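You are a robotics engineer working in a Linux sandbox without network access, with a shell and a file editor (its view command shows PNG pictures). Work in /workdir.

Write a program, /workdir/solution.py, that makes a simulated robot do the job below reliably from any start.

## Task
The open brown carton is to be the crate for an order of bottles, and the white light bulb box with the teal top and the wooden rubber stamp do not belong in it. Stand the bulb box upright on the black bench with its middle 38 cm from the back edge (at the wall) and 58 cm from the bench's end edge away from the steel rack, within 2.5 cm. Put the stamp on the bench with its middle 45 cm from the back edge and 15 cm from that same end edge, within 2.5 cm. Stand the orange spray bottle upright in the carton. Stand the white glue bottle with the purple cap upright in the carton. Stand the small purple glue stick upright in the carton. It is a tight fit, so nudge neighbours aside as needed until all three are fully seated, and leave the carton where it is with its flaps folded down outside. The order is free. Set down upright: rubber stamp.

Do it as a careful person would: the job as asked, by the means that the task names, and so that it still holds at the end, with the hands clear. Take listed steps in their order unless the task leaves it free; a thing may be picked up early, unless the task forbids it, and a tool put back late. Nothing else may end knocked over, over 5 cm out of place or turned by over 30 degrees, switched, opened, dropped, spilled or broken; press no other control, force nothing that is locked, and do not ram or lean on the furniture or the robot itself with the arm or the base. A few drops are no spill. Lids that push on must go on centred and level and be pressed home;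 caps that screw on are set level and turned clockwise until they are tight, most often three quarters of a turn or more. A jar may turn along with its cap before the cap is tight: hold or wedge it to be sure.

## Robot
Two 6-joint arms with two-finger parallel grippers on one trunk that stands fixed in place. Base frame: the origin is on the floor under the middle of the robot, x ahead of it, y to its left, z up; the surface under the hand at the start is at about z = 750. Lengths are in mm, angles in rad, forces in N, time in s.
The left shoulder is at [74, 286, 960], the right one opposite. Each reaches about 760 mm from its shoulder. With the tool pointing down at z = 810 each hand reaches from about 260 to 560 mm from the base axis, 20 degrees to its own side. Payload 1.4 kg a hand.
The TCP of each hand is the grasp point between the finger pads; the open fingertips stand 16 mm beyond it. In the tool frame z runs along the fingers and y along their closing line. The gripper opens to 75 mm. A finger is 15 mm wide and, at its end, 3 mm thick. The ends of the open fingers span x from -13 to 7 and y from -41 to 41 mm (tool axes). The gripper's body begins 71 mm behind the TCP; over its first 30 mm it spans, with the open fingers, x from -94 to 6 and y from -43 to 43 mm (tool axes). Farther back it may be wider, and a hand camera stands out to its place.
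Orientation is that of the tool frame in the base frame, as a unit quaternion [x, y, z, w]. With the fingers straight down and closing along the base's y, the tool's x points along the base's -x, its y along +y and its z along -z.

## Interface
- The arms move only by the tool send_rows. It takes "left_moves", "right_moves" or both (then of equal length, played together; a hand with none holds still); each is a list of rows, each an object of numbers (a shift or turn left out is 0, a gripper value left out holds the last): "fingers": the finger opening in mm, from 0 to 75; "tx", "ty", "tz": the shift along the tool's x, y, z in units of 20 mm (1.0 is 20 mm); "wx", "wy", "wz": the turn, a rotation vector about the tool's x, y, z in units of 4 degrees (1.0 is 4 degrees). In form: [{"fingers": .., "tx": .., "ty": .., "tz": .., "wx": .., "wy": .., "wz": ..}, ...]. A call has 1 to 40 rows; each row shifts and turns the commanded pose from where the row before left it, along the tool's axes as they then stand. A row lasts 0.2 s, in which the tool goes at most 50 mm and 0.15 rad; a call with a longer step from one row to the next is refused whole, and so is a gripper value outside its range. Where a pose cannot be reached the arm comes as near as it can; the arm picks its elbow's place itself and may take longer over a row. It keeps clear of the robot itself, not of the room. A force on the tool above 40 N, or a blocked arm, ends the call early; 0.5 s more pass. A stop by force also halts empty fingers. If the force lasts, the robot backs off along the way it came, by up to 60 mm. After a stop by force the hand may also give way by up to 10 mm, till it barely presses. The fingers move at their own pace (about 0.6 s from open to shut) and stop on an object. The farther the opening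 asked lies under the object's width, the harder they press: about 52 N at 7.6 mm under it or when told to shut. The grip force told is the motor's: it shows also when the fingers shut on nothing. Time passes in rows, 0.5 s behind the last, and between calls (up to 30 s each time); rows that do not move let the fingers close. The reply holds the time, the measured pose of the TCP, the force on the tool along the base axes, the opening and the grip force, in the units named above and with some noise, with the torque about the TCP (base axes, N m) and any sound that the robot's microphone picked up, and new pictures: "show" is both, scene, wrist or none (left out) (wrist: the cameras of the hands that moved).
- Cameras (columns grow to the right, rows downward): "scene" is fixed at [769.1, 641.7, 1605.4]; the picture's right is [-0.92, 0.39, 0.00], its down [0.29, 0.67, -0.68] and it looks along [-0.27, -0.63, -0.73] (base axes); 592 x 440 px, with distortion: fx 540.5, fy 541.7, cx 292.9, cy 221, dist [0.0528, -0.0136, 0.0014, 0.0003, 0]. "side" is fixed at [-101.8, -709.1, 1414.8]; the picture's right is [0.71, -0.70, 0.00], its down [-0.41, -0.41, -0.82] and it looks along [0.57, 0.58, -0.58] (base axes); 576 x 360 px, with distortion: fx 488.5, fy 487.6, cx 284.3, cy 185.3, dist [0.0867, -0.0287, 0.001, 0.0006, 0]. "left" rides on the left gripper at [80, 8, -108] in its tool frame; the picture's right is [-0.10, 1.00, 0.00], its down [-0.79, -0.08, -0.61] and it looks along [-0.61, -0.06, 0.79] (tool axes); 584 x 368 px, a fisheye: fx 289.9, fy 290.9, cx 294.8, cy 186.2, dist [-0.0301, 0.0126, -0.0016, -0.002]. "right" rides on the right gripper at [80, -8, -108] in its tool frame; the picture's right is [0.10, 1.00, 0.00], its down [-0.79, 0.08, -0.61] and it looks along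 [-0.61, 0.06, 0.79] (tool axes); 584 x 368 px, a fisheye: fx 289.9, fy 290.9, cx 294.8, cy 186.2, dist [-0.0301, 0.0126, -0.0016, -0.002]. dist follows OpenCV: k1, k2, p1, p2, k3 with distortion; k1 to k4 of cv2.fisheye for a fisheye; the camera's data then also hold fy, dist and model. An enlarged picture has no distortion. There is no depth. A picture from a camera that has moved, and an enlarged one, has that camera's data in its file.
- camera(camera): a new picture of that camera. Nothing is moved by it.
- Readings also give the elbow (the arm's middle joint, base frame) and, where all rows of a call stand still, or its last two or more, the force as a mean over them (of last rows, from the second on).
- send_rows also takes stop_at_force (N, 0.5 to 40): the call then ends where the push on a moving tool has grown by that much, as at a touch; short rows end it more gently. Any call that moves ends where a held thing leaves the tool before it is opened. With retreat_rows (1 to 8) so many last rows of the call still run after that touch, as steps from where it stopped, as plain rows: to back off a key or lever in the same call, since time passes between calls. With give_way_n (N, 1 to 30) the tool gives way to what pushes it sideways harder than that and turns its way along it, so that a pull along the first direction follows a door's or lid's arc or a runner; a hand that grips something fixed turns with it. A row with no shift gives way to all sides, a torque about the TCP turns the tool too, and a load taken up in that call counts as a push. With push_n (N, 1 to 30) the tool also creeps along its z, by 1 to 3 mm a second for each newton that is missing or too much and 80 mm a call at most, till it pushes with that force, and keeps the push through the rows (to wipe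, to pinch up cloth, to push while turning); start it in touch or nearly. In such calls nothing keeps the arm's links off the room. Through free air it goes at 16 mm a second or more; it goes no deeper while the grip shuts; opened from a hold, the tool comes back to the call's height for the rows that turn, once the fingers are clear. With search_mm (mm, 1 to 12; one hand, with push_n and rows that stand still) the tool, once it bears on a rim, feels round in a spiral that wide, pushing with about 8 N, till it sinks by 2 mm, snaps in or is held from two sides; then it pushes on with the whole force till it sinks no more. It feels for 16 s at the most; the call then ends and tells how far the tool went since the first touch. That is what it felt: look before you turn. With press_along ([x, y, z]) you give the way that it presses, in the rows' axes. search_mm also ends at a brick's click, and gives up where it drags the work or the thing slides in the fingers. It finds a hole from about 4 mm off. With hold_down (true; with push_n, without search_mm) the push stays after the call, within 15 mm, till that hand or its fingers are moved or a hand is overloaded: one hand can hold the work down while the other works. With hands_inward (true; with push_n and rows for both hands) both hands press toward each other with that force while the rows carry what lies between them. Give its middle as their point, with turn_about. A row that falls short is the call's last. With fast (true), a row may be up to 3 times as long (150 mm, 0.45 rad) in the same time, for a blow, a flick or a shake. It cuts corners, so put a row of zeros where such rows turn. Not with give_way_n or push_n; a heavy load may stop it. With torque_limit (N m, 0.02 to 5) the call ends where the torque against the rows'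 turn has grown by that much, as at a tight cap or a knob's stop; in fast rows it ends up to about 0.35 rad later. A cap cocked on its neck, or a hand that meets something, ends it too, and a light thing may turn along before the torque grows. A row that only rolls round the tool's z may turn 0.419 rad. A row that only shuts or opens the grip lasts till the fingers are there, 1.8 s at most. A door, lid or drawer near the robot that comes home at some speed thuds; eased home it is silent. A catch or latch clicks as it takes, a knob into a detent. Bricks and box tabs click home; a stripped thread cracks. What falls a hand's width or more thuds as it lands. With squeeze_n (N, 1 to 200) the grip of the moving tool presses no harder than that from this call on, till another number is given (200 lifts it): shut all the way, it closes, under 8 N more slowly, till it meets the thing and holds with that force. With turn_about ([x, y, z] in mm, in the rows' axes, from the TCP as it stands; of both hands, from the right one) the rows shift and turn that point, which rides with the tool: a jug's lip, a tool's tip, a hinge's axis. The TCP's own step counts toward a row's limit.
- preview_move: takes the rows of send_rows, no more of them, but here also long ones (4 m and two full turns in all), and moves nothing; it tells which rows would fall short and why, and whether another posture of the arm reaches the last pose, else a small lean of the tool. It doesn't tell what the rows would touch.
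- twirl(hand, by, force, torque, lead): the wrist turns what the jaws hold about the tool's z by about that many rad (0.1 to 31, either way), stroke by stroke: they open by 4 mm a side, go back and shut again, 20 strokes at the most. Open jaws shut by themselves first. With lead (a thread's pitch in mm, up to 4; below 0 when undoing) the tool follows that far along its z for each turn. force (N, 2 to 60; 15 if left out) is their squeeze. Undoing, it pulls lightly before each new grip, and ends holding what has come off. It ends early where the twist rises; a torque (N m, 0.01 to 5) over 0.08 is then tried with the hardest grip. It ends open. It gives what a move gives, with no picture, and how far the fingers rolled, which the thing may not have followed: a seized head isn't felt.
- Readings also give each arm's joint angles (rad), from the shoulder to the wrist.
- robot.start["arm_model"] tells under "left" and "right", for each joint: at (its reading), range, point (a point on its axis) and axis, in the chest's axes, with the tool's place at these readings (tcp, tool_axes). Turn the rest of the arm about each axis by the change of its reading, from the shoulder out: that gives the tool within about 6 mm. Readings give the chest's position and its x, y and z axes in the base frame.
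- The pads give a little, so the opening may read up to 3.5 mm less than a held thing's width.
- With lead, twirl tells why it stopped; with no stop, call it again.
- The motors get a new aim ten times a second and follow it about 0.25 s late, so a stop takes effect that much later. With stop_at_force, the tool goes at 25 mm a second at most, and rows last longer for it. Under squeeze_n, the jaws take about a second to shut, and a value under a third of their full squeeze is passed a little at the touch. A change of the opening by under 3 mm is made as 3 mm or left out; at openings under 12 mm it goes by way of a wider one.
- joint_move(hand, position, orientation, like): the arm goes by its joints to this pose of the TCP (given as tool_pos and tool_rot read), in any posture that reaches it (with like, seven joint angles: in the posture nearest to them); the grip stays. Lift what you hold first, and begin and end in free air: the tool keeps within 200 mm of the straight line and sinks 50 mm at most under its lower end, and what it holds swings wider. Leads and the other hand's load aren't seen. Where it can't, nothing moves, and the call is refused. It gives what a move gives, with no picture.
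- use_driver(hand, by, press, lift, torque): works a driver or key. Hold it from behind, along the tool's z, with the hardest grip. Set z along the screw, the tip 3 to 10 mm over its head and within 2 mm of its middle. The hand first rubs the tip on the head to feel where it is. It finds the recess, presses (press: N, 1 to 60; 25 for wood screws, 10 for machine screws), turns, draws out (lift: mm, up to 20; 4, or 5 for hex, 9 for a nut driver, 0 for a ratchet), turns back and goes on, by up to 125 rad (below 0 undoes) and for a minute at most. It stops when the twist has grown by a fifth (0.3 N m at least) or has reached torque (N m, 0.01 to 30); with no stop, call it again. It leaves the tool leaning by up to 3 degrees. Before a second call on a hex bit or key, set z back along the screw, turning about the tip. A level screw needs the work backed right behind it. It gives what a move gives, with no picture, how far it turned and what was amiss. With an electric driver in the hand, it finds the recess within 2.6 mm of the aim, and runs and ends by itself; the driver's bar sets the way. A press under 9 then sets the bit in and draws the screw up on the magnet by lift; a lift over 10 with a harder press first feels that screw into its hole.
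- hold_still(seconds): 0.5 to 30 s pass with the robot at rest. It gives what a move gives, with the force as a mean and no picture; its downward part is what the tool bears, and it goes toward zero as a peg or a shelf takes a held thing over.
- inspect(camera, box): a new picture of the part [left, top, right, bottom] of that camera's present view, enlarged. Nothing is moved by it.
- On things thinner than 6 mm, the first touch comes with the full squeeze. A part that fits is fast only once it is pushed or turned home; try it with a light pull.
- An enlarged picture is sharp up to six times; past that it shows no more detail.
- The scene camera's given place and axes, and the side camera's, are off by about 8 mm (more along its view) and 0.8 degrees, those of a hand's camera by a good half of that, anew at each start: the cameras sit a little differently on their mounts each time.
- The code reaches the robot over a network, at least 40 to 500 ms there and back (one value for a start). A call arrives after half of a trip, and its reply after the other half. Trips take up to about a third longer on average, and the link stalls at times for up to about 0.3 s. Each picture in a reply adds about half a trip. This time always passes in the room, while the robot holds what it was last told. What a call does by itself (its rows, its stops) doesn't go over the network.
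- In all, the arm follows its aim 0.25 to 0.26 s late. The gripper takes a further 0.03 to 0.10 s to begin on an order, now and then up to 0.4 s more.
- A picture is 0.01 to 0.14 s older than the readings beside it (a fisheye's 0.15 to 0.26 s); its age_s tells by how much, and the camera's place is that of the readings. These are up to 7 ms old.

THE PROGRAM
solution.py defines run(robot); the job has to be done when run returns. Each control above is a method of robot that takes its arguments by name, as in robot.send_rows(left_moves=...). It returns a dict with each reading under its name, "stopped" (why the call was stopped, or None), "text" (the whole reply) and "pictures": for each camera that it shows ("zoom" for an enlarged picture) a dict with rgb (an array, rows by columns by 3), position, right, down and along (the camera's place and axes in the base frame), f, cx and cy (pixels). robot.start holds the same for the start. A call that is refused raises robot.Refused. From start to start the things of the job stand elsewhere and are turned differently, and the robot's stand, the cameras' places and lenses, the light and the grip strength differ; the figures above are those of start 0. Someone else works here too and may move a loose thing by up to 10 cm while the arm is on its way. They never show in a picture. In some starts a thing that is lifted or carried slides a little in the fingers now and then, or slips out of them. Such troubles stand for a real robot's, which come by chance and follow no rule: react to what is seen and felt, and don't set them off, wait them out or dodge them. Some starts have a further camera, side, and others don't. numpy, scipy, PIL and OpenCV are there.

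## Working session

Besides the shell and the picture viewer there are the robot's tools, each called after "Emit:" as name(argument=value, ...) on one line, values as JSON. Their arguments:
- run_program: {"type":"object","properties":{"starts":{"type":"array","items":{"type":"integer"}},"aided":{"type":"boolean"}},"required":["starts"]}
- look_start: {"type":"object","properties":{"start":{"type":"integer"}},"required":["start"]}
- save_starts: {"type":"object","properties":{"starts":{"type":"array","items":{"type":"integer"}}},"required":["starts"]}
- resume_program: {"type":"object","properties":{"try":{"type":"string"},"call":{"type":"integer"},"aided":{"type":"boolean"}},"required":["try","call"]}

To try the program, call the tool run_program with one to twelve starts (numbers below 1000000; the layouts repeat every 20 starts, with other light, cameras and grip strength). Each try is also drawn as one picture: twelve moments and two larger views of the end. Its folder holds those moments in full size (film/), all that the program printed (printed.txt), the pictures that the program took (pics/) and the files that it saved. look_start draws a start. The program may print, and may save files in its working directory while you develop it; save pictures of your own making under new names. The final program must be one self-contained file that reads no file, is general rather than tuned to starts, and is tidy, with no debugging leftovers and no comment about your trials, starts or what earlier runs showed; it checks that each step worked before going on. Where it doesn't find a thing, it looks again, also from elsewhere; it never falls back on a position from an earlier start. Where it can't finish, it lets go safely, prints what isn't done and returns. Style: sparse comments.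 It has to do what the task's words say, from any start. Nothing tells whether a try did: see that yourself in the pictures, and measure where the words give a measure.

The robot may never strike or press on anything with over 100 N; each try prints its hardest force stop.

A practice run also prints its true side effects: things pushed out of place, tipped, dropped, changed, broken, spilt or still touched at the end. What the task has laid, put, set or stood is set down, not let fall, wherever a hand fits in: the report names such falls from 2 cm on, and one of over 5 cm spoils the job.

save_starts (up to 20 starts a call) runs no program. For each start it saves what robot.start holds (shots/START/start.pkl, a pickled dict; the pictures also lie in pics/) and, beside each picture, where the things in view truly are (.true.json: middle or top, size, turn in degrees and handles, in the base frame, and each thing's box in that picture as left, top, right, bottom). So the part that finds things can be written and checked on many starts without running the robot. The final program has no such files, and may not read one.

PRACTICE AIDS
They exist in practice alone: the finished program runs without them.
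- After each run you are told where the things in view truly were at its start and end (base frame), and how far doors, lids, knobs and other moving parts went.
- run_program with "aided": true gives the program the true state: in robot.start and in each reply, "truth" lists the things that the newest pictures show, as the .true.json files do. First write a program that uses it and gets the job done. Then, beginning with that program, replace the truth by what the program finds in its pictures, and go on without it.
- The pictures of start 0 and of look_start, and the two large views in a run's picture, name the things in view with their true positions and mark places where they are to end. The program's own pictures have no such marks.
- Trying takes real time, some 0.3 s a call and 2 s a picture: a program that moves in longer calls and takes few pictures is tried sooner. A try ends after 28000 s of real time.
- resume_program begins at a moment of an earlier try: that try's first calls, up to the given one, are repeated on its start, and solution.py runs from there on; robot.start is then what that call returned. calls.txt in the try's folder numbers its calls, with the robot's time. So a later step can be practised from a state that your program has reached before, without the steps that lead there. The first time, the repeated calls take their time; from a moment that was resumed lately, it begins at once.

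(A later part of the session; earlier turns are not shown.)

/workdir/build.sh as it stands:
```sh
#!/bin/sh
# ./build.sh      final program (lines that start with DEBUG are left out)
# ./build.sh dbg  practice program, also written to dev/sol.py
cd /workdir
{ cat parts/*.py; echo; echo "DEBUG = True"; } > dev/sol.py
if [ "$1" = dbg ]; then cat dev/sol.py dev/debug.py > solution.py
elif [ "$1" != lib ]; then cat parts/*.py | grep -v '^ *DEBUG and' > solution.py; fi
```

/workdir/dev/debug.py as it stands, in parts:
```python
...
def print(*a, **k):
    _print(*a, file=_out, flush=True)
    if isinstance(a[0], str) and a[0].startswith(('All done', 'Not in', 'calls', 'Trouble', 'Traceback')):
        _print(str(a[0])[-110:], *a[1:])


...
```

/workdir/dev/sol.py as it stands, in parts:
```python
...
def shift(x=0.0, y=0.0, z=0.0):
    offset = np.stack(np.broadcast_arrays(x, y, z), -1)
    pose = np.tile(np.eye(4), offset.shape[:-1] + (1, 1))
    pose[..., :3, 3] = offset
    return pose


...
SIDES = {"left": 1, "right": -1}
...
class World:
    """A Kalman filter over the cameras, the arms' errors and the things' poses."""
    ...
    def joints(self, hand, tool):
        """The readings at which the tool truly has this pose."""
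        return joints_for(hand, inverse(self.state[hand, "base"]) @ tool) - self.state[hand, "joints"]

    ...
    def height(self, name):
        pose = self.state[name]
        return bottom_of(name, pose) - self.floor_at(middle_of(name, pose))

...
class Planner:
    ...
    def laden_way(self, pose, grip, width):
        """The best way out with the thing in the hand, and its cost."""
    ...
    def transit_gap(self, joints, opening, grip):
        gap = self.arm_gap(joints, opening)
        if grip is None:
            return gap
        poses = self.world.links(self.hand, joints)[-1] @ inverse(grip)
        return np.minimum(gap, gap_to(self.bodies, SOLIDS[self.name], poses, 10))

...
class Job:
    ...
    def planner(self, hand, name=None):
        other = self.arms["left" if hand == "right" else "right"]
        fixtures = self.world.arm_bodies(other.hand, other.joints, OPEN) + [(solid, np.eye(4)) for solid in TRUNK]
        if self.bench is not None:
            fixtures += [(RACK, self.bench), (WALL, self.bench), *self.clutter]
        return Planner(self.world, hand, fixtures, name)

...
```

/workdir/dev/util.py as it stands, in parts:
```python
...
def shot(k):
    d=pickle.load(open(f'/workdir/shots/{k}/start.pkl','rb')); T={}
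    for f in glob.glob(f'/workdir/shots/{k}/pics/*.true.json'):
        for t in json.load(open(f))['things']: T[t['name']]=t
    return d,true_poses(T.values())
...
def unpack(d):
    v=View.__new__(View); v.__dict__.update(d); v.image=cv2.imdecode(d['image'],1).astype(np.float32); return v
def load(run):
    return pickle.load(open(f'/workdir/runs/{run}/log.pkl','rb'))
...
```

```bash
cd /workdir && cat parts/7_job.py; cat dev/debug.py
```

```text
# ---------------------------------------------------------------- the job

ABOVE_ALL = BENCH_Z + 225
POST = np.array([-0.7, -0.7, 2.0, 1.37, 0.87, -1.8])  # out of the way, the camera toward the bench
REGRIP_COST = 3.0
MOST_MOVES = 7


@dataclass
class Hold:
    name: str
    hand: str
    grip: np.ndarray
    width: float


class Job:
    def __init__(self, robot):
        self.robot, self.world = robot, World()
        self.world.mount_cameras(robot.start)
        self.arms = {hand: Arm(robot, hand) for hand in SIDES}
        self.fixed = [camera for camera in robot.start["pictures"] if camera not in SIDES]
        self.wide_views, self.gains = {}, {}
        self.bench, self.clutter, self.hold = None, [], None
        self.missing, self.moves = set(THINGS), dict.fromkeys(THINGS, 0)

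    # ---- seeing

    def view(self, camera, focus=None):
        """A new picture; of a fixed camera, enlarged around the focus if that is given."""
        picture = None
        if focus is not None and camera in self.fixed:
            wide = self.wide_views[camera]
            pixels = wide.project(apply(inverse(self.world.state[camera]), focus))
            middle, half = (pixels.min(0) + pixels.max(0)) / 2, np.maximum(np.ptp(pixels, axis=0) / 2 + 15, 60)
            box = np.clip([middle - half, middle + half], 0, wide.size).astype(int)
            if (box[1] - box[0]).min() > 50:
                picture = self.robot.inspect(camera=camera, box=box.ravel().tolist())["pictures"]["zoom"]
        whole = picture is None
        if whole:
            picture = self.robot.camera(camera=camera)["pictures"][camera]
            self.gains[camera] = grey_gains(picture["rgb"])
        view = View(camera, picture, self.gains[camera], {hand: arm.joints for hand, arm in self.arms.items()},
                    {hand: arm.opening for hand, arm in self.arms.items()})
        if camera in SIDES:
            view.unsteadiness *= 1 + 0.5 * self.arms[camera].weight
        elif whole:
            self.wide_views[camera] = view
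        return view

    def look(self, hands=SIDES, at=None):
        """Checks all things against new pictures, and looks for those that aren't where they were."""
        world, held, focus = self.world, self.hold and self.hold.name, None
        if held:
            world.add(held, self.held_pose(), HELD)
        if at:
            near = norm((world.state[at] - world.state["carton"])[:2, 3]) < 150
            focus = np.vstack([apply(world.state[name], SOLIDS[name].corners) for name in [at] + ["carton"] * int(near)])
            hands = SIDES if near and len(self.fixed) < 2 else hands
        views = [self.view(camera, focus) for camera in (*self.fixed, *hands)]
        seen, lost = world.observe(views, [name for name in world.things if name != held])
        self.missing -= seen
        if held:
            self.track(views)
        lost = [name for name in lost if name not in self.missing or name == at]
        if lost and at:
            views += [self.view(camera) for camera in self.fixed]
        for name in lost:
            self.seek(name, views)
        return views

    def track(self, views):
        """Follows the held thing, which may slide, swing or spin in the fingers."""
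        hold, tool = self.hold, self.tool(self.hold.hand)
        swing, slide = combinations(np.arange(-84, 85, 12) * DEG, (0, 10, 20))
        slips = np.vstack([shift(z=-slide) @ tool @ turn(Y, swing) @ inverse(hold.grip),
                           self.held_pose() @ turn(Z, np.arange(0, THINGS[hold.name].period, 20) * DEG)])
        self.world.follow(hold.name, slips, views)
        self.note_grip(inverse(self.world.state[hold.name]) @ tool)

    def note_grip(self, grip):
        self.hold.grip = grip
        self.arms[self.hold.hand].balance = (inverse(grip) @ [0, 0, THINGS[self.hold.name].balance_z, 1])[:3]

    def seek(self, name, views):
        if self.world.find(name, views, set(self.world.things) - self.missing):
            self.missing.discard(name)
        else:
            self.missing.add(name)

    def look_from_above(self, hand, point):
        """Looks at a point from as steep an angle as the hand can reach."""
        joints = self.cautious_planner(hand).viewpoints(point)
        if not len(joints):
            return []
        sights = (self.world.links(hand, joints)[-1] @ self.world.state[hand])[:, :3, 3] - point
        costs = 0.05 * norm(joints - POST) + norm(sights) / 3000 - unit(sights)[:, Z]
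        self.travel(hand, joints[costs.argmin()])
        views = self.look([hand])
        self.travel(hand, POST)
        return views

    def search(self, name):
        """Looks for a missing thing from one place after another."""
        carton = self.world.state["carton"][:3, 3]
        points = [self.world.state[name][:3, 3]] * 2 if name in self.world.state else []
        points += [carton + [x, y, 0] for x, y in ((0, 0), (0, -250), (0, 250), (200, -200), (200, 200))]
        for count, point in enumerate(points):
            hands = sorted(SIDES, key=lambda hand: norm(point - arm_base(hand)))
            if name in self.missing:
                views = self.look_from_above(hands[count == 1], point + [0, 0, 50])
            if name in self.missing and views:
                self.seek(name, views)

    # ---- moving

    def tool(self, hand):
        return self.world.links(hand, self.arms[hand].joints)[-1]

    def held_pose(self):
        return self.tool(self.hold.hand) @ inverse(self.hold.grip)

    def planner(self, hand, name=None):
        other = self.arms["left" if hand == "right" else "right"]
        fixtures = self.world.arm_bodies(other.hand, other.joints, OPEN) + [(solid, np.eye(4)) for solid in TRUNK]
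        if self.bench is not None:
            fixtures += [(RACK, self.bench), (WALL, self.bench), *self.clutter]
        return Planner(self.world, hand, fixtures, name)

    def cautious_planner(self, hand):
        """While a thing isn't accounted for, the hand keeps above all of them."""
        planner = self.planner(hand)
        if self.bench is None or self.missing:
            planner.bodies.append(slab_to(ABOVE_ALL))
        return planner

    def travel(self, hand, goal):
        arm, hold = self.arms[hand], self.hold
        if hold and hold.hand == hand:
            route = self.planner(hand, hold.name).route(arm.joints, goal, hold.width, hold.grip)
        else:
            route = self.cautious_planner(hand).route(arm.joints, goal, arm.opening)
            if route is None:
                route = self.planner(hand).route(arm.joints, goal, arm.opening)
        if route is None:
            raise Trouble("there is no clear way for the arm")
        for joints in route[1:]:
            arm.follow(joints, 28 - 2 * arm.weight if hold else 40)

    def glide(self, hand, tools, within=None):
        """Takes the tool slowly through these poses."""
        arm = self.arms[hand]
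        arm.follow(self.world.joints(hand, tools), 14)
        if within:
            arm.settle(within)
            DEBUG and print("   glide miss", arm.miss().round(1), "bias", (arm.bias / DEG).round(2))
            if norm(arm.miss()) > 10:
                raise Trouble("the hand was held up")

    def back_out(self, hand):
        """Takes the empty hand out from among the things."""
        arm, planner = self.arms[hand], self.planner(hand)
        if planner.arm_gap(arm.joints[None], arm.opening)[0] < TRANSIT_GAP - 4:
            way, cost = planner.bare_way(self.tool(hand), arm.opening)
            if np.isfinite(cost):
                self.glide(hand, nudge(self.tool(hand), way))

    def withdraw(self, hand):
        if norm(self.arms[hand].joints - POST) > 0.1:
            self.back_out(hand)
            self.travel(hand, POST)

    # ---- getting to know the bench

    def raise_arms(self):
        for hand, arm in self.arms.items():
            tool = self.tool(hand)
            axis = np.cross(unit((tool[:3, 3] - arm_base(hand)) * [1, 1, 0]), [0, 0, 1])
            steps = [[0, 0, rise, *axis * tilt] for rise, tilt in ((12, 0.05), (35, 0.2), (75, 0.4), (120, 0.62))]
            arm.follow(self.world.joints(hand, nudge(tool, steps)), 25)
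        for hand in SIDES:
            self.travel(hand, POST)

    def find_things(self, views):
        for name in ("carton", "spray", "glue", "stick", "box", "stamp"):
            if name in self.missing and (name == "carton" or "carton" not in self.missing):
                self.seek(name, views)

    def calibrate(self, hand):
        """Looks at the carton and along the bench from postures that differ widely."""
        carton, views, postures = self.world.state["carton"][:3, 3], [], [POST]
        for offset in ([0, 0, 90], [0, 0, 90], [0, 0, 90], [60, 170 * SIDES[hand], 0], [160, 90 * SIDES[hand], 0]):
            joints = self.cautious_planner(hand).viewpoints(carton + offset)
            if len(joints):
                postures.append(joints[norm(joints[:, None] - postures).min(1).argmax()])
                self.travel(hand, postures[-1])
                views.append(self.view(hand))
                self.missing -= self.world.observe(views[-1:], list(self.world.things))[0]
        self.travel(hand, POST)
        return views

    def prepare(self):
        self.find_things([self.view(camera) for camera in self.fixed])
        if "carton" in self.missing:
            self.find_things([self.view(hand) for hand in SIDES])
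        if "carton" in self.missing:
            raise Trouble("the carton was not found")
        self.missing = set(THINGS)
        views = [view for hand in SIDES for view in self.calibrate(hand)]
        bench = self.world.find_bench(views)
        if bench is None:
            raise Trouble("the bench's edges were not found")
        self.find_things(self.look() + views)
        self.clutter = [(solid, np.eye(4)) for solid in self.world.find_clutter(self.wide_views["scene"], bench)]
        self.bench = bench

    def survey(self):
        """Looks over the bench. At the end, nothing counts as in place until it is seen once more."""
        if not self.undone():
            self.missing = set(THINGS)
        self.find_things(self.look())
        for name in sorted(self.missing):
            self.search(name)

    # ---- choosing the next move

    def done(self, name):
        if self.bench is None or name in self.missing or not self.world.stands(name):
            return False
        if name in GOALS:
            return norm((self.world.state[name] - self.bench @ GOALS[name])[:2, 3]) < 12
        return self.world.packed(name)

    def undone(self):
        return [name for name in (*GOALS, *BOTTLES) if not self.done(name)]

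    def targets(self, name):
        world = self.world
        waiting = [other for other in BOTTLES if other != name and other in world.state and not self.world.packed(other)]
        if name in BOTTLES:
            return packing_targets(world, name, waiting)
        poses = (self.bench @ GOALS[name])[None] @ turn(Z, ANY_WAY * DEG)
        costs = tightness(gap_to(Planner(world, "left", [], name).things, SOLIDS[name], poses, 6) - 10)
        after = World({**world.state, name: poses[0]})
        for other in waiting:
            if norm(world.state[other][:2, 3] - poses[0, :2, 3]) < 250:
                costs += 10 * (ease_of_taking(after, other) > ease_of_taking(world, other) + 0.5)
        return poses, costs

    def parking(self, name, upright=True):
        return parking_targets(self.world, name, self.bench, self.clutter, upright)

    def plan(self, name):
        """The best move for a thing: to where it belongs, or else to a place to grip it anew."""
        planners, (targets, costs) = [self.planner(hand, name) for hand in SIDES], self.targets(name)
        plans = [plan for planner in planners for plan in planner.transfers(targets, costs)]
        for upright in (True,) if self.world.stands(name) else (True, False):
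            if min([plan.cost for plan in plans], default=np.inf) < (5 if upright else 15):
                break
            spots, spot_costs = self.parking(name, upright)
            onward = np.min([planner.onward_costs(spots, targets, np.minimum(costs, 5)) for planner in planners], 0)
            targets, costs = spots, spot_costs + np.minimum(onward, 8) + REGRIP_COST * (1 + self.moves[name])
            plans += [replace(plan, parks=True) for planner in planners for plan in planner.transfers(targets, costs)]
        return min([plan for plan in plans if plan.cost < 3 * HOPELESS], key=lambda plan: plan.cost, default=None)

    def next_plan(self):
        undone = [name for name in self.undone() if name not in self.missing and self.moves[name] < MOST_MOVES]
        in_the_way = [name for name in undone if self.world.packed(name)]
        if any(name not in self.world.state or self.world.packed(name) for name in GOALS):
            undone = [name for name in undone if name in GOALS]
        detours = []
        for name in in_the_way + [name for name in undone if name not in in_the_way]:
            plan = self.plan(name)
            if plan and (name in in_the_way or not plan.parks):
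                return plan
            if plan:
                detours.append(plan)
                if name in BOTTLES:
                    break
        return min(detours, key=lambda plan: self.moves[plan.name], default=None)

    # ---- moving one thing

    def take(self, plan):
        world, name, hand, way = self.world, plan.name, plan.hand, plan.take.bare
        arm, thing = self.arms[hand], THINGS[name]
        arm.set_fingers(opening_for(plan.width, thing.spare))
        self.travel(hand, world.joints(hand, nudge(plan.take.pose @ plan.grip, way[-1])))
        for start, end in ((length_of(way), 38), (38, 0), (0, 0)):
            world.loosen(name, spread_of(3, 0, 0, 3))
            self.look([hand], at=name)
            planned, target = plan.take.pose @ plan.grip, world.state[name] @ plan.grip
            if name in ("stick", "stamp"):
                target = shift(*(target - planned)[:3, 3]) @ planned
            change = between(planned, target)
            if name in self.missing or norm(change[:3]) > 9 or norm(change[3:]) > 0.2:
                raise Trouble(f"the {thing.label} has moved")
            tools = nudge(target, along(way, start, end))
            if norm(tools[-1, :3, 3] - self.tool(hand)[:3, 3]) > 4:
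                self.glide(hand, tools, within=3)
        arm.set_fingers(0, 0, 0, 0, 0, 0, squeeze_n=thing.squeeze)
        DEBUG and print("   shut", arm.opening)
        self.moves[name] += 1
        if not -7 < arm.opening - plan.width < 5:
            arm.set_fingers(opening_for(plan.width, thing.spare))
            raise Trouble(f"the {thing.label} was not gripped")
        self.hold = Hold(name, hand, plan.grip, arm.opening + 1.5)
        off_centre = (inverse(target) @ self.tool(hand))[Y, 3]
        self.note_grip(inverse(world.state[name]) @ self.tool(hand) @ shift(y=-off_centre))
        arm.aim, pose = arm.joints, self.held_pose()
        arm.bear(thing.weight)
        self.glide(hand, nudge(pose, plan.take.laden) @ self.hold.grip)
        self.lift_clear()

    def check_hold(self):
        hold = self.hold
        if abs(self.arms[hold.hand].opening - hold.width) > 7:
            raise Trouble(f"the {THINGS[hold.name].label} slipped")
        self.look([hold.hand], at=hold.name)

    def lift_clear(self):
        """Lifts the held thing until it hangs free."""
        world, hold = self.world, self.hold
        for _ in range(4):
            self.check_hold()
            pose, planner = world.state[hold.name], self.planner(hold.hand, hold.name)
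            if planner.transit_gap(self.arms[hold.hand].joints[None], hold.width, hold.grip)[0] > 8:
                return
            height = max(world.height(hold.name), 0)
            way, cost = planner.laden_way(shift(z=-height) @ pose, hold.grip, hold.width)
            if not np.isfinite(cost) or height > length_of(way) - 5:
                return
            steps = along(way, height, length_of(way))
            self.glide(hold.hand, nudge(pose, steps - steps[0]) @ hold.grip)

    def choose_stop(self, plan):
        """Where to leave the thing, now that it is known how it hangs in the hand."""
        hold, stops = self.hold, []
        planner = self.planner(hold.hand, hold.name)
        if plan and plan.parks:
            stops = [planner.stop(plan.leave.pose, hold.grip, hold.width, LEAVE_SPARE)]
        elif plan:
            stops = list(planner.leaves(hold.grip, hold.width, *self.targets(hold.name)))
        for upright in (True, False):
            if min([stop.cost for stop in stops], default=np.inf) > HOPELESS:
                spots, costs = self.parking(hold.name, upright)
                stops += planner.leaves(hold.grip, hold.width, spots, costs + (5 if upright else 15))
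        stop = min(stops, key=lambda stop: stop.cost, default=None)
        if stop is None or not np.isfinite(stop.cost):
            raise Trouble(f"there is no place to leave the {THINGS[hold.name].label}")
        return stop

    def lower(self, stop):
        """Brings the held thing down in stages, looking at each. Tells whether it got there."""
        world, hold = self.world, self.hold
        top, inside = length_of(stop.laden), world.in_carton(stop.pose[:3, 3])
        in_carton = inverse(world.state["carton"]) @ stop.pose
        room = self.planner(hold.hand, hold.name).leeway(nudge(stop.pose, stop.laden), hold.grip, hold.width)
        self.travel(hold.hand, world.joints(hold.hand, nudge(stop.pose, stop.laden[-1]) @ hold.grip))
        heights = (top, top - 12, 80, 16, -2) if inside else (top, 16, -2)
        for start, end in zip(heights, heights[1:]):
            self.check_hold()
            pose = world.state["carton"] @ in_carton if inside else stop.pose
            rest = nudge(pose, along(stop.laden, start, 0))
            if self.planner(hold.hand, hold.name).leeway(rest, hold.grip, hold.width) < min(room - 3, 2):
                DEBUG and print("   NOTE no leeway", round(room, 1), start)
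                return False
            self.glide(hold.hand, nudge(pose, along(stop.laden, start, end)) @ hold.grip, 3 if end > 0 else None)
        return self.seat(pose)

    def seat(self, pose):
        """Lets the floor take the weight. Tells whether the thing rests there as it should."""
        world, hold = self.world, self.hold
        arm, height = self.arms[hold.hand], np.inf
        arm.bear(0.0)
        for _ in range(3):
            self.check_hold()
            before, height = height, world.height(hold.name)
            DEBUG and print("   down", (world.state[hold.name] - pose)[:3, 3].round(1), round(height, 1), round(lean(inverse(pose) @ world.state[hold.name]) / DEG, 1))
            if not 2.5 < height < before - 1.5:
                break
            lower = shift(z=-min(height + 1, 8)) @ world.links(hold.hand, arm.aim)[-1]
            arm.follow(world.joints(hold.hand, lower), 10, learn=0)
        if height < 8 and lean(inverse(pose) @ world.state[hold.name]) < 7 * DEG:
            return True
        arm.bear(THINGS[hold.name].weight)
        return False

    def let_go(self):
        hold, arm = self.hold, self.arms[self.hold.hand]
        self.hold, arm.weight, arm.balance = None, 0.0, np.zeros(3)
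        self.world.rest(hold.name)
        self.missing.add(hold.name)
        if arm.opening > EMPTY:
            wide = opening_for(hold.width, LEAVE_SPARE)
            arm.set_fingers(*np.minimum([arm.opening + 4, arm.opening + 9, wide], wide))
            self.back_out(hold.hand)
        self.look([hold.hand], at=hold.name)

    def leave(self, plan=None):
        for _ in range(3):
            if self.lower(self.choose_stop(plan)):
                return self.let_go()
            self.lift_clear()
        raise Trouble(f"the {THINGS[self.hold.name].label} did not go down")

    def clear_hands(self):
        """Sets down what is still held, and takes the hands to their posts."""
        if self.hold and self.arms[self.hold.hand].opening < EMPTY:
            self.let_go()
        elif self.hold:
            self.hold.width = self.arms[self.hold.hand].opening + 1.5
            self.lift_clear()
            self.leave()
        for hand in SIDES:
            self.withdraw(hand)

    def advance(self):
        """Does the next step. Tells whether there was one."""
        self.clear_hands()
        if self.bench is None:
            self.prepare()
        self.survey()
        plan = self.next_plan()
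        if plan:
            DEBUG and print("PLAN", plan.name, plan.hand, "parks" * plan.parks, round(plan.take.cost, 1), round(plan.leave.cost, 1), "tilt", round(180 - lean(plan.grip) / DEG), plan.grip[:3, 3].round(), plan.leave.pose[:3, 3].round(), round(lean(plan.leave.pose) / DEG))
            self.take(plan)
            self.leave(plan)
        return plan is not None

    def put_down_here(self):
        """The last resort: lowers the held thing until it meets something, and opens the hand."""
        hold, arm = self.hold, self.arms[self.hold.hand]
        for _ in range(30):
            self.glide(hold.hand, shift(z=[-8]) @ self.world.links(hold.hand, arm.aim)[-1])
            self.world.add(hold.name, self.held_pose(), HELD)
            if self.world.height(hold.name) < 3 or arm.miss()[Z] < -8:
                break
        arm.bear(0.0)
        self.let_go()


def tried(step):
    """Runs a step and gives its result, or None after trouble."""
    try:
        return step()
    except Trouble as trouble:
        print(f"Trouble: {trouble}.")


def run(robot):
    job = Job(robot)
    tried(job.raise_arms)
    for _ in range(20):
        if tried(job.advance) is False:
            break
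    tried(job.clear_hands)
    if job.hold:
        tried(job.put_down_here)
        tried(job.clear_hands)
    undone = ", ".join(THINGS[name].label for name in job.undone())
    print(f"Not in place: {undone}." if undone else "All done.")

# ======== practice harness (measures only; the program never reads the truth) ========
import pickle, time, traceback, os
np.set_printoptions(precision=2, suppress=True, linewidth=170)
_NAMES = {'order carton': 'carton', 'light bulb box': 'box', 'rubber stamp': 'stamp', 'glue stick': 'stick',
          'glue bottle': 'glue', 'small spray bottle': 'spray'}
_S = dict(truth={}, n=0, t=0.0, calls=0, pics=0, log=[], raw={})
_SAVE, _BUDGET, _NOSIDE = True, 430, 2
_out, _print = open('log.txt', 'w'), print


def print(*a, **k):
    _print(*a, file=_out, flush=True)
    if isinstance(a[0], str) and a[0].startswith(('All done', 'Not in', 'calls', 'Trouble', 'Traceback')):
        _print(str(a[0])[-110:], *a[1:])


def _true_poses(T):
    out = {}
    for t in T:
        n = _NAMES.get(t['name'])
        if not n or 'centre' not in t:
            continue
        _S['raw'][n] = t
        P = shift(t['centre'][0], t['centre'][1], t['foot_top_z'][0]) @ turn(Z, t['yaw'] * DEG + (np.pi / 2 if n == 'carton' else 0))
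        out[n] = P @ shift(8.3) if n == 'spray' else P
    return out


class _Proxy:
    def __init__(self, robot):
        self._r, self.start, self.Refused = robot, robot.start, robot.Refused
        _S['truth'].update(_true_poses(robot.start.get('truth', [])))
        _S['first'] = dict(_S['raw'])
        if _NOSIDE and int(robot.start['pictures']['scene']['f'] * 10) % _NOSIDE == 0:
            self.start = dict(robot.start, pictures={k: v for k, v in robot.start['pictures'].items() if k != 'side'})
        print('   NOTE cameras', list(robot.start['pictures']), list(self.start['pictures']))

    def __getattr__(self, key):
        f = getattr(self._r, key)

        def call(**kw):
            if _S['pics'] > _BUDGET:
                raise RuntimeError('picture budget')
            r = f(**kw)
            _S['calls'] += 1
            _S['pics'] += len(r.get('pictures') or {})
            _S['t'] = r.get('t', _S['t'])
            _S['truth'].update(_true_poses(r.get('truth') or []))
            if 'sound' in r['text'].lower() or 'heard' in r['text'].lower():
                print('   SOUND', [l for l in r['text'].splitlines() if 'sound' in l.lower() or 'heard' in l.lower()])
            return r
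        return call


def _draw(w, v):
    im = np.clip(v.image, 0, 255).astype(np.uint8).copy()
    B = w.scenery(v, v.pose if v.pose is not None else w.eye(v))
    for i, n in enumerate(w.things):
        l = v.outline(B, i)
        if not len(l):
            continue
        noise = np.hypot(.5, .5 * v.focal[0] / l.depth)
        o, e = v.edges(l, 2 * noise)
        for p, a, b, s in zip(l.pixels, o, e, noise):
            c = (0, 255, 0) if b > .5 and abs(a) < 2.5 * s else (255, 0, 0) if b <= .5 else (255, 255, 0)
            cv2.circle(im, tuple(int(round(x)) for x in p * 16), 14, c, -1, cv2.LINE_AA, 4)
    return im


def _errors(job, names):
    T, W = _S['truth'], job.world.things
    if 'carton' not in T or 'carton' not in W:
        return ''
    off = (W['carton'] - T['carton'])[:3, 3] * [1, 1, 0]
    out = [f"carton@{T['carton'][:2, 3].round(1)} {heading(T['carton']) / DEG:.1f} off {off[:2].round(1)}"]
    for n in names:
        if n in T and n in W and n != 'carton':
            c = apply(W[n], np.array([[-8.3 * (n == 'spray'), 0, SOLIDS[n].centre[2]]]))[0]
            d = c - _S['raw'][n]['centre'] - off
            per = THINGS[n].period
            yaw = 0 if per == 1 else ((heading(W[n]) - heading(T[n])) / DEG + per / 2) % per - per / 2
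            out.append(f"{n} {d.round(1)} y{yaw:.0f} l{lean(W[n]) / DEG:.1f}/{_S['raw'][n].get('tilt', '')}")
    return ' | '.join(out)


_look = Job.look


def _look_dbg(self, hands=SIDES, at=None):
    before, hold = self.world.copy(), self.hold and dict(vars(self.hold))
    views = _look(self, hands, at)
    _S['n'] += 1
    print(f"   #{_S['n']} call {_S['calls']} t={_S['t']:.0f}", _errors(self, [at] if at else list(self.world.things)))
    if _SAVE:
        ims = [_draw(self.world, v) for v in views[:4]]
        ims = [cv2.resize(i, None, fx=330 / i.shape[0], fy=330 / i.shape[0], interpolation=cv2.INTER_AREA) for i in ims]
        cv2.imwrite(f"look{_S['n']:03d}.jpg", np.hstack(ims)[..., ::-1], [cv2.IMWRITE_JPEG_QUALITY, 90])
        _S['log'].append(dict(n=_S['n'], state=before.state, cov=before.covariance, after=self.world.state, truth=dict(_S['raw']),
                              hold=hold, bench=self.bench, at=at, first=_S['first'],
                              views=[_pack(v) for v in views]))
    return views


def _pack(v):
    d = dict(vars(v))
    d['image'] = cv2.imencode('.png', np.clip(v.image, 0, 255).astype(np.uint8))[1]
    return d


_find_bench = World.find_bench


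def _find_bench_dbg(self, views):
    b = _find_bench(self, views)
    _S['log'].append(dict(n=0, state=self.state, cov=self.covariance, truth=dict(_S['raw']), views=[_pack(v) for v in views]))
    return b


World.find_bench = _find_bench_dbg
Job.look = _look_dbg
_run = run


def run(robot):
    t0 = time.process_time()
    try:
        _run(_Proxy(robot))
    except Exception:
        print(traceback.format_exc())
    if _SAVE:
        pickle.dump(_S['log'], open('log.pkl', 'wb'))
    print(f"calls {_S['calls']} pics {_S['pics']} t {_S['t']:.0f} cpu {time.process_time() - t0:.0f}")
```

```bash
cd /workdir && ls runs | tail -30; ls dev; d=$(ls -d runs/011_*52*); ls $d | head -20; grep -v guess $d/log.txt | sed -n 1,75p | cut -c1-220
```

```text
004_start13
004_start19
005_start19
006_start19
007_start0
008_start0
009_start22
009_start27
009_start29
009_start33
010_start27
010_start33
010_start42
010_start43
010_start45
010_start46
010_start48
010_start58
011_start44
011_start49
011_start50
011_start51
011_start52
011_start54
011_start55
011_start56
011_start57
011_start58
011_start59
011_start66
armerr.py
base.py
brief.py
debug.py
edit.py
events.py
k0.py
k1.py
m1.png
m2.png
mont.py
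o1.txt
o2.txt
p_collect.py
p_fric.py
p_shape.py
shape.json
shapefit.py
show.sh
sol.py
summ.py
t.png
t1.py
t2.py
t3.py
t_b2.py
t_bench.py
t_box.py
t_cal.py
t_col.py
t_find.py
t_fr.py
t_knob.py
t_plan.py
t_post.py
t_refind.py
t_shape2.py
t_share.py
t_stamp.py
tile.py
util.py
views.pkl
vis0.py
w2.py
w3.py
warp.py
calls.txt
film
film.png
log.pkl
log.txt
look001.jpg
look002.jpg
look003.jpg
look004.jpg
look005.jpg
look006.jpg
look007.jpg
look008.jpg
look009.jpg
look010.jpg
look011.jpg
look012.jpg
look013.jpg
look014.jpg
look015.jpg
   NOTE cameras ['scene', 'right', 'left', 'side'] ['scene', 'right', 'left', 'side']
   look ['left'] {'carton': 0.8, 'box': 0.91, 'stick': 0.93, 'glue': 0.89, 'spray': 0.67}
   look ['left'] {'carton': 0.85, 'box': 0.9, 'stamp': 0.8, 'stick': 0.93, 'glue': 0.92}
   look ['left'] {'carton': 0.81, 'box': 0.89, 'stick': 0.93, 'glue': 0.92, 'spray': 0.9}
   look ['left'] {'carton': 0.83, 'box': 0.88, 'stick': 0.91, 'glue': 0.87, 'spray': 0.9}
   look ['left'] {'carton': 0.91, 'stamp': 0.69, 'stick': 0.91}
   look ['right'] {'carton': 0.83, 'box': 0.9, 'stamp': 0.81, 'spray': 0.8}
   look ['right'] {'carton': 0.89, 'box': 0.84, 'stamp': 0.85, 'spray': 0.8}
   look ['right'] {'carton': 0.84, 'box': 0.85, 'stick': 0.92, 'glue': 0.9, 'spray': 0.87}
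   look ['right'] {'carton': 0.73, 'box': 0.78, 'glue': 0.93}
   look ['right'] {'carton': 0.93, 'box': 0.93, 'stick': 0.92, 'glue': 0.91}
   bench 563.0 402.0 0.0 scores 35.7 24.0
   look ['scene', 'side', 'left', 'right'] {'carton': 0.81, 'box': 0.78, 'stamp': 0.87, 'stick': 0.92, 'glue': 0.91, 'spray': 0.84}
   #1 call 37 t=123 carton@[430. -50.] 45.0 off [-12.9   4.1] | box [-0.3 -0.4  1.1] y-0 l0.5/0 | stamp [ 0.7  0.2 -0.7] y-18 l0.1/0 | stick [1.6 0.3 0.1] y0 l0.2/0 | glue [ 1.8 -0.3  0.2] y1 l0.2/0 | spray [-0.5  0.5 -0
   look ['scene', 'side', 'left', 'right'] {'carton': 0.81, 'box': 0.78, 'stamp': 0.87, 'stick': 0.91, 'glue': 0.92, 'spray': 0.85}
   #2 call 41 t=123 carton@[430. -50.] 45.0 off [-12.7   4.2] | box [-0.4 -0.3  1.2] y-0 l0.5/0 | stamp [ 0.6  0.2 -0.7] y-18 l0.1/0 | stick [1.4 0.1 0. ] y0 l0.2/0 | glue [ 1.6 -0.5  0.1] y1 l0.2/0 | spray [-0.5  0.3 -0
PLAN box right  4.5 0.8 tilt 25 [ 6.  0. 98.] [ 600. -224.  750.] 0
   look ['scene', 'side', 'right'] {'carton': 0.94, 'box': 0.87, 'stamp': 0.86, 'stick': 0.93, 'glue': 0.88}
   #3 call 46 t=140 carton@[430. -50.] 45.0 off [-12.5   4. ] | box [-0.  -0.2  1.1] y-0 l0.6/0
   glide miss [1.4 1.6 2.5] bias [ 0.03  0.1  -0.18 -0.04 -0.03  0.  ]
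   look ['scene', 'side', 'right'] {'carton': 0.92, 'box': 0.78, 'stamp': 0.9, 'stick': 0.93}
   #4 call 50 t=145 carton@[430. -50.] 45.0 off [-12.1   4. ] | box [-0.  -0.2  1.1] y0 l0.7/0
   glide miss [1.6 0.7 1.3] bias [ 0.02  0.15 -0.39  0.04 -0.    0.01]
   look ['scene', 'side', 'right'] {'carton': 0.9, 'box': 0.58, 'stamp': 0.85, 'stick': 0.93}
   #5 call 54 t=149 carton@[430. -50.] 45.0 off [-12.1   4.1] | box [-0.4 -0.2  1.1] y-0 l0.7/0
   shut 58.2
   look ['scene', 'side', 'right'] {'carton': 0.92, 'stamp': 0.78, 'stick': 0.95, 'glue': 0.93}
   held 0.89
   #6 call 60 t=160 carton@[430. -50.] 45.0 off [-12.    4.1] | box [ 0.8 -1.5  1.3] y-0 l1.0/0
   look ['scene', 'side', 'right'] {'carton': 0.95, 'stick': 0.87, 'glue': 0.9}
   held 0.91
   #7 call 65 t=170 carton@[430. -50.] 45.0 off [-11.9   3.7] | box [1.1 0.8 0.8] y-1 l1.0/2
   glide miss [-1.4  0.3 -1.2] bias [ 0.13 -0.34 -0.25  0.38  0.01 -0.  ]
   look ['scene', 'side', 'right'] {'carton': 0.95, 'glue': 0.87}
   held 0.91
   #8 call 72 t=178 carton@[430. -50.] 45.0 off [-12.    3.6] | box [0.3 1.  0.9] y-0 l0.5/1
   look ['scene', 'side', 'right'] {'carton': 0.96}
   held 0.91
   #9 call 77 t=182 carton@[430. -50.] 45.0 off [-12.1   3.6] | box [0.5 0.9 0.2] y-1 l0.1/0
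   down [-1.3  0.9  0.3] 0.2 0.1
   look ['scene', 'side', 'right'] {'carton': 0.95, 'box': 0.96}
   #10 call 82 t=190 carton@[430. -50.] 45.0 off [-12.2   3.6] | box [ 0.9  0.8 -0.2] y-1 l0.1/0
   look ['scene', 'side', 'left', 'right'] {'carton': 0.86, 'box': 0.92, 'stamp': 0.82, 'stick': 0.94, 'glue': 0.9, 'spray': 0.85}
   #11 call 88 t=201 carton@[430. -50.] 45.0 off [-12.3   4. ] | box [ 0.5  0.6 -0.1] y-1 l0.1/0 | stamp [ 0.2  0.4 -0.7] y-13 l0.2/0 | stick [0.3 0.2 0. ] y0 l0.3/0 | glue [ 0.4 -0.   0.2] y1 l0.2/0 | spray [-0.1  0.7  
PLAN stamp left  2.1 0.9 tilt 20 [ 0.  0. 62.] [530. 206. 750.] 0
   look ['scene', 'side', 'left'] {'carton': 0.91, 'box': 0.96, 'stamp': 0.94, 'glue': 0.92}
   #12 call 94 t=216 carton@[430. -50.] 45.0 off [-12.2   4.1] | stamp [ 0.3  0.2 -0.7] y-8 l0.2/0
   glide miss [-0.7  2.2 -2.6] bias [-0.17  0.36 -0.12  0.27 -0.21 -0.21]
   look ['scene', 'side', 'left'] {'carton': 0.89, 'box': 0.96, 'stamp': 0.94, 'glue': 0.9}
   #13 call 98 t=220 carton@[430. -50.] 45.0 off [-12.2   4.1] | stamp [ 0.2  0.6 -0.8] y-7 l0.2/0
   glide miss [ 1.  -0.5  0.6] bias [-0.17  0.25  0.05 -0.   -0.15 -0.08]
   look ['scene', 'side', 'left'] {'carton': 0.91, 'box': 0.96, 'glue': 0.89}
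   #14 call 102 t=223 carton@[430. -50.] 45.0 off [-12.2   4.2] | stamp [ 0.2  0.6 -0.8] y-7 l0.2/0
   shut 29.8
   look ['scene', 'side', 'left'] {'carton': 0.9, 'box': 0.96, 'stick': 0.89, 'glue': 0.85}
   held 0.81
   #15 call 108 t=231 carton@[430. -50.] 45.0 off [-12.1   4.2] | stamp [-0.3  1.5  0.1] y-2 l0.6/1
Trouble: there is no clear way for the arm.
   look ['scene', 'side', 'left'] {'carton': 0.91, 'box': 0.96, 'stick': 0.89, 'glue': 0.85}
   held 0.82
   #16 call 111 t=231 carton@[430. -50.] 45.0 off [-12.1   4.2] | stamp [-0.3  1.5  0.3] y-2 l0.7/1
Trouble: there is no clear way for the arm.
   look ['scene', 'side', 'left'] {'carton': 0.9, 'box': 0.96, 'stick': 0.89, 'glue': 0.84}
   held 0.82
   #17 call 114 t=231 carton@[430. -50.] 45.0 off [-12.1   4.2] | stamp [-0.2  1.4 -0.6] y-2 l0.8/1
Trouble: there is no clear way for the arm.
   look ['scene', 'side', 'left'] {'carton': 0.91, 'box': 0.97, 'stick': 0.91, 'glue': 0.84}
   held 0.81
   #18 call 117 t=231 carton@[430. -50.] 45.0 off [-12.1   4.2] | stamp [-0.   1.3 -0.5] y-2 l0.7/1
Trouble: there is no clear way for the arm.
   look ['scene', 'side', 'left'] {'carton': 0.89, 'box': 0.97, 'stick': 0.89, 'glue': 0.83}
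   held 0.81
   #19 call 120 t=231 carton@[430. -50.] 45.0 off [-12.2   4.2] | stamp [ 0.   1.2 -0.5] y-2 l0.6/1
Trouble: there is no clear way for the arm.
   look ['scene', 'side', 'left'] {'carton': 0.9, 'box': 0.97, 'stick': 0.89, 'glue': 0.84}
```

```bash
cd /workdir && cat dev/util.py dev/t_plan.py dev/edit.py dev/brief.py dev/show.sh
```

```text
import sys,pickle,json,time,glob
sys.path.insert(0,'/workdir/dev')
import sol
from sol import *
np.set_printoptions(precision=2,suppress=True,linewidth=170)
NAMES={'order carton':'carton','light bulb box':'box','rubber stamp':'stamp','glue stick':'stick','glue bottle':'glue','small spray bottle':'spray'}
def true_poses(T):
    out={}
    for t in T:
        n=NAMES.get(t['name'])
        if not n: continue
        yaw=t['yaw']*DEG+(np.pi/2 if n=='carton' else 0)
        P=shift(t['centre'][0],t['centre'][1],t['foot_top_z'][0])@turn(Z,yaw)
        if n=='spray': P=P@shift(8.3)
        out[n]=P
    return out
def shot(k):
    d=pickle.load(open(f'/workdir/shots/{k}/start.pkl','rb')); T={}
    for f in glob.glob(f'/workdir/shots/{k}/pics/*.true.json'):
        for t in json.load(open(f))['things']: T[t['name']]=t
    return d,true_poses(T.values())
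def mkview(cam,r,pic=None,gains=None):
    pic=pic or r['pictures'][cam]
    return View(cam,pic,grey_gains(pic['rgb']) if gains is None else gains,{h:read_joints(r,h) for h in SIDES},{h:r[h+'_grip_width'] for h in SIDES})
def err(n,P,T):
    d=between(T,P); per=THINGS[n].period
    return np.r_[d[:3],0 if per==1 else ((heading(P)-heading(T))/DEG+per/2)%per-per/2]
def draw(w,v,scale=1):
    im=cv2.resize(np.clip(v.image,0,255).astype(np.uint8),None,fx=scale,fy=scale,interpolation=cv2.INTER_CUBIC)
    eye=v.pose if v.pose is not None else w.eye(v)
    B=w.scenery(v,eye)
    for i,n in enumerate(w.things):
        l=v.outline(B,i)
        if not len(l): continue
        noise=np.hypot(.5,.5*v.focal[0]/l.depth)
        o,e=v.edges(l,2*noise)
        for p,a,b,s in zip(l.pixels,o,e,noise):
            c=(0,255,0) if b>.5 and abs(a)<2.5*s else (255,0,0) if b<=.5 else (255,255,0)
            cv2.circle(im,tuple(int(round(x)) for x in ((p+.5)*scale-.5)*16),16,c,-1,cv2.LINE_AA,4)
    return im
def sheet(ims,path,cols=3):
    H=max(i.shape[0] for i in ims);W=max(i.shape[1] for i in ims)
    ims=[np.pad(i,((0,H-i.shape[0]),(0,W-i.shape[1]),(0,0))) for i in ims]
    ims+=[ims[0]*0]*(-len(ims)%cols)
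    cv2.imwrite(path,np.vstack([np.hstack(ims[i:i+cols]) for i in range(0,len(ims),cols)])[...,::-1])
def unpack(d):
    v=View.__new__(View); v.__dict__.update(d); v.image=cv2.imdecode(d['image'],1).astype(np.float32); return v
def load(run):
    return pickle.load(open(f'/workdir/runs/{run}/log.pkl','rb'))
def truth_in(e,state):
    """true poses moved into the filter's frame (upright things only)"""
    T=true_poses([t for t in e['truth'].values()])
    off=(state['carton']-T['carton'])[:3,3]*[1,1,0]
    return {n:shift(*off)@P for n,P in T.items() if e['truth'][n].get('tilt',0)<3}
from util import *
sol.DEBUG=False
class R: pass
def desc(p,w):
    loc=inverse(w.state['carton'])@p.leave.pose
    return f"{p.name} {p.hand[0]}{'P' if p.parks else ''} {p.take.cost:.1f}+{p.leave.cost:.1f} t{180-lean(p.grip)/DEG:.0f} z{p.grip[2,3]:.0f}"+(f" [{loc[0,3]:.0f},{loc[1,3]:.0f},{heading(loc)/DEG:.0f}]" if w.in_carton(p.leave.pose[:3,3]) else '')
for k in map(int,sys.argv[1:]):
    d,T=shot(k); r=R(); r.start=d; job=Job(r); w=job.world
    for n,P in T.items(): w.add(n,P,spread_of(1,1,1,1))
    c=T['carton'][:3,3]; job.bench=shift(c[0]+570,c[1]+400,750); job.missing=set()
    if 'stamp' not in T: w.add('stamp',shift(c[0]+21,c[1]+21,753)@turn(Z,np.pi/2),spread_of(1,1,1,1))
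    for h,side in SIDES.items(): job.arms[h].joints=POST
    out=[]; t0=time.time()
    for i in range(10):
        p=job.next_plan()
        if p is None: break
        pl=job.planner(p.hand,p.name)
        a=w.joints(p.hand,nudge(p.take.pose,p.take.laden[-1])@p.grip); b=w.joints(p.hand,nudge(p.leave.pose,p.leave.laden[-1])@p.grip)
        r1=job.planner(p.hand).route(POST,w.joints(p.hand,nudge(p.take.pose@p.grip,p.take.bare[-1])),opening_for(p.width,13))
        r2=pl.route(a,b,p.width,p.grip)
        out.append(desc(p,w)+' r'+''.join('X' if r is None else str(len(r)) for r in (r1,r2))); w.state[p.name]=p.leave.pose; job.moves[p.name]+=1
    print(k,' | '.join(out),job.undone() or '',round(time.time()-t0),flush=True)
def sub(path, old, new, count=1):
    s=open('/workdir/parts/'+path).read()
    assert s.count(old)>=1, (path, old)
    assert count!=1 or s.count(old)==1, ('many', path, old)
    open('/workdir/parts/'+path,'w').write(s.replace(old,new))
import sys,re,glob
# brief.py run_dir... : the notable lines of printed.txt
for d in sys.argv[1:]:
    print('==',d)
    for l in open(d+'/log.txt'):
        if re.match(r'(PLAN|Trouble|Stopped|Not in|All done|calls|Traceback|\w*Error|   (STOP|SOUND|bench|LOST|NOTE))',l): print(l.rstrip()[:170])
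#!/bin/sh
# show.sh run from to : compact log
sed -n "$2,$3p" /workdir/runs/$1/log.txt | sed 's/carton@.*off \[[^]]*\] *//; s/np.float64//g; s/bias .*//; s/'"'"'//g' | cut -c1-${4:-170}
```

```bash
cd /workdir && export OMP_NUM_THREADS=1 OPENBLAS_NUM_THREADS=1 && ./build.sh lib && cat > dev/t52.py <<'E'
from util import *
sol.DEBUG=False
L=load('011_start52')
for e in L:
    if e['n'] in (14,15,16):
        print(e['n'], e['after']['stamp'][:3,3], e['truth']['stamp']['centre'], e['hold'] and e['hold']['width'])
e=[e for e in L if e['n']==16][0]
w=World(e['after'],e['cov'])
v=unpack(e['views'][0])
class R: pass
d,T=shot(12); r=R(); r.start=d; job=Job(r); job.world=w; job.bench=e['bench']; job.missing=set()
for h in SIDES: job.arms[h].joints=v.joints[h]
h=e['hold']; pl=job.planner('left','stamp')
print('gap',pl.transit_gap(v.joints['left'][None],h['width'],h['grip']))
pose=w.state['stamp']; ht=w.height('stamp'); print(ht)
way,c=pl.laden_way(shift(z=-ht)@pose,h['grip'],h['width']); print(way[-1],c)
E
python3 dev/t52.py
```

```text
14 [437.44 -22.83 796.19] [451.0, -29.0, 792.0] None
15 [437.65 -22.64 796.36] [450.0, -28.0, 835.0] 31.3
16 [437.77 -22.7  796.53] [450.0, -28.0, 835.0] 31.3
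gap [17.4]
42.956160629911665
[  0.     0.   147.    -0.07  -0.08   0.  ] 0.6193974712001553
```

```bash
cd /workdir && grep -n "PLAN\|Trouble\|NOTE" runs/011_start59/log.txt | cut -c1-150; dev/show.sh 011_start59 38 100 200 | grep -v guess
```

```text
1:   NOTE cameras ['scene', 'right', 'left', 'side'] ['scene', 'right', 'left']
56:PLAN box left parks 4.7 4.5 tilt 25 [ 6.  0. 98.] [407. 232. 750.] 0
94:PLAN stamp left  3.3 1.6 tilt 25 [ 0.  0. 62.] [636. 315. 750.] 0
117:   NOTE no leeway 22.7 16
127:Trouble: the hand was held up.
133:Trouble: stopped in row 12 (left hand): the held thing left the tool; the commanded pose is now the measured one.
148:PLAN box right  1.4 0.8 tilt 55 [ 0.  6. 88.] [ 712. -114.  750.] 0
177:PLAN stick right parks 0.5 6.0 tilt 56 [ 0.  0. 76.] [407. 202. 750.] 0
215:PLAN stick left  0.4 3.8 tilt 40 [ 0.  0. 76.] [541.  37. 753.] 0
271:PLAN glue right  0.4 1.7 tilt 40 [ -1.   2. 143.] [490.  25. 753.] 0
307:PLAN spray left  0.4 2.2 tilt 45 [  0.   0. 209.] [549.  85. 753.] 0
   look [right] {carton: 0.81, box: 0.89, stick: 0.75, glue: 0.92, spray: 0.77}
   look [right] {carton: 0.81, box: 0.76, spray: 0.53}
   look [right] {carton: 0.81, box: 0.88, spray: 0.68}
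   look [right] {carton: 0.77, box: 0.74, stick: 0.91, glue: 0.93, spray: 0.56}
   look [right] {carton: 0.89, box: 0.84, stick: 0.93, glue: 0.93}
   bench 565.9999999999999 405.0 0.75 scores 33.6 21.3
   look [scene, left, right] {carton: 0.84, box: 0.68, stick: 0.93, glue: 0.87, spray: 0.74}
   #1 call 33 t=127 | box [ 0.3 -0.1  0.9] y1 l0.5/0 | stick [ 0.7  0.9 -0.1] y0 l0.2/0 | glue [ 2.5 -1.   0.1] y1 l0.1/0 | spray [-1.4  0.  -0.3] y1 l0.3/0
   look [scene, left, right] {carton: 0.84, box: 0.69, stick: 0.95, glue: 0.95, spray: 0.75}
   #2 call 36 t=127 | box [ 0.4 -0.   1. ] y1 l0.6/0 | stamp [ 0.5 -0.  -0.2] y-7 l0.1/0 | stick [ 0.7  0.7 -0.2] y0 l0.2/0 | glue [ 2.4 -1.5  0.2] y1 l0.2/0 | spray [-1.7 -0.3 -0.3] y1 l0.3/0
PLAN box left parks 4.7 4.5 tilt 25 [ 6.  0. 98.] [407. 232. 750.] 0
   look [scene, left, right] {carton: 0.86, box: 0.76, stamp: 0.84, stick: 0.92, glue: 0.92, spray: 0.58}
   #3 call 42 t=148 | box [-0.3 -1.   1. ] y0 l0.5/0
   glide miss [ 1.7 -1.1 -0.3] 
   look [scene, left, right] {carton: 0.87, box: 0.72, stamp: 0.76, stick: 0.94, glue: 0.92, spray: 0.48}
   #4 call 47 t=153 | box [-0.1 -0.3  1. ] y-0 l0.5/0
   glide miss [ 1.2 -2.3  0.4] 
   look [scene, left, right] {carton: 0.87, box: 0.9, stick: 0.93, glue: 0.92, spray: 0.53}
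   #5 call 51 t=158 | box [ 0.3 -0.6  1. ] y1 l0.5/0
   shut 58.2
   look [scene, left, right] {carton: 0.88, stamp: 0.88, stick: 0.92, glue: 0.91, spray: 0.53}
   held 0.81
   #6 call 57 t=168 | box [-2.5 -0.5  1.9] y0 l6.7/7
   look [scene, left] {carton: 0.95, stamp: 0.87, stick: 0.86, spray: 0.83}
   held 0.91
   #7 call 61 t=178 | box [ 0.4 -0.1  1.2] y0 l0.5/1
   glide miss [-0.1  0.2  0. ] 
   look [scene, left] {carton: 0.93, stamp: 0.84, spray: 0.74}
   held 0.91
   #8 call 64 t=181 | box [-1.3 -0.1  0.7] y0 l0.3/0
   look [scene, left] {carton: 0.91, stamp: 0.85, spray: 0.69}
   held 0.92
   #9 call 68 t=184 | box [-0.6  0.3  0.2] y1 l0.3/1
   down [ 0.5 -0.7  0.3] 0.1 0.3
   look [scene, left] {carton: 0.91, box: 0.94, stamp: 0.84, stick: 0.89, spray: 0.82}
   #10 call 72 t=190 | box [-0.5 -0.5  0.2] y0 l0.1/0
   look [scene, left, right] {carton: 0.86, box: 0.86, stamp: 0.92, stick: 0.91, glue: 0.95, spray: 0.76}
   #11 call 76 t=197 | box [-0.4 -0.6  0.4] y0 l0.1/0 | stamp [ 0.3  0.6 -0.7] y-2 l0.3/0 | stick [ 0.9  0.8 -0.1] y0 l0.3/0 | glue [ 1.9 -1.5  0.3] y2 l0.2/0 | spray [-2.   0.2 -0.4] y1 l0.2/0
PLAN stamp left  3.3 1.6 tilt 25 [ 0.  0. 62.] [636. 315. 750.] 0
   look [scene, left, right] {carton: 0.88, box: 0.81, stamp: 0.93, stick: 0.88, glue: 0.94, spray: 0.68}
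   #12 call 82 t=211 | stamp [ 0.1  0.3 -0.6] y2 l0.3/0
   glide miss [0.9 1.  0.6] 
   look [scene, left, right] {carton: 0.88, box: 0.81, stamp: 0.91, stick: 0.89, glue: 0.93, spray: 0.52}
   #13 call 86 t=215 | stamp [ 0.6  0.2 -0.7] y4 l0.3/0
   glide miss [2.4 0.9 0.6] 
```

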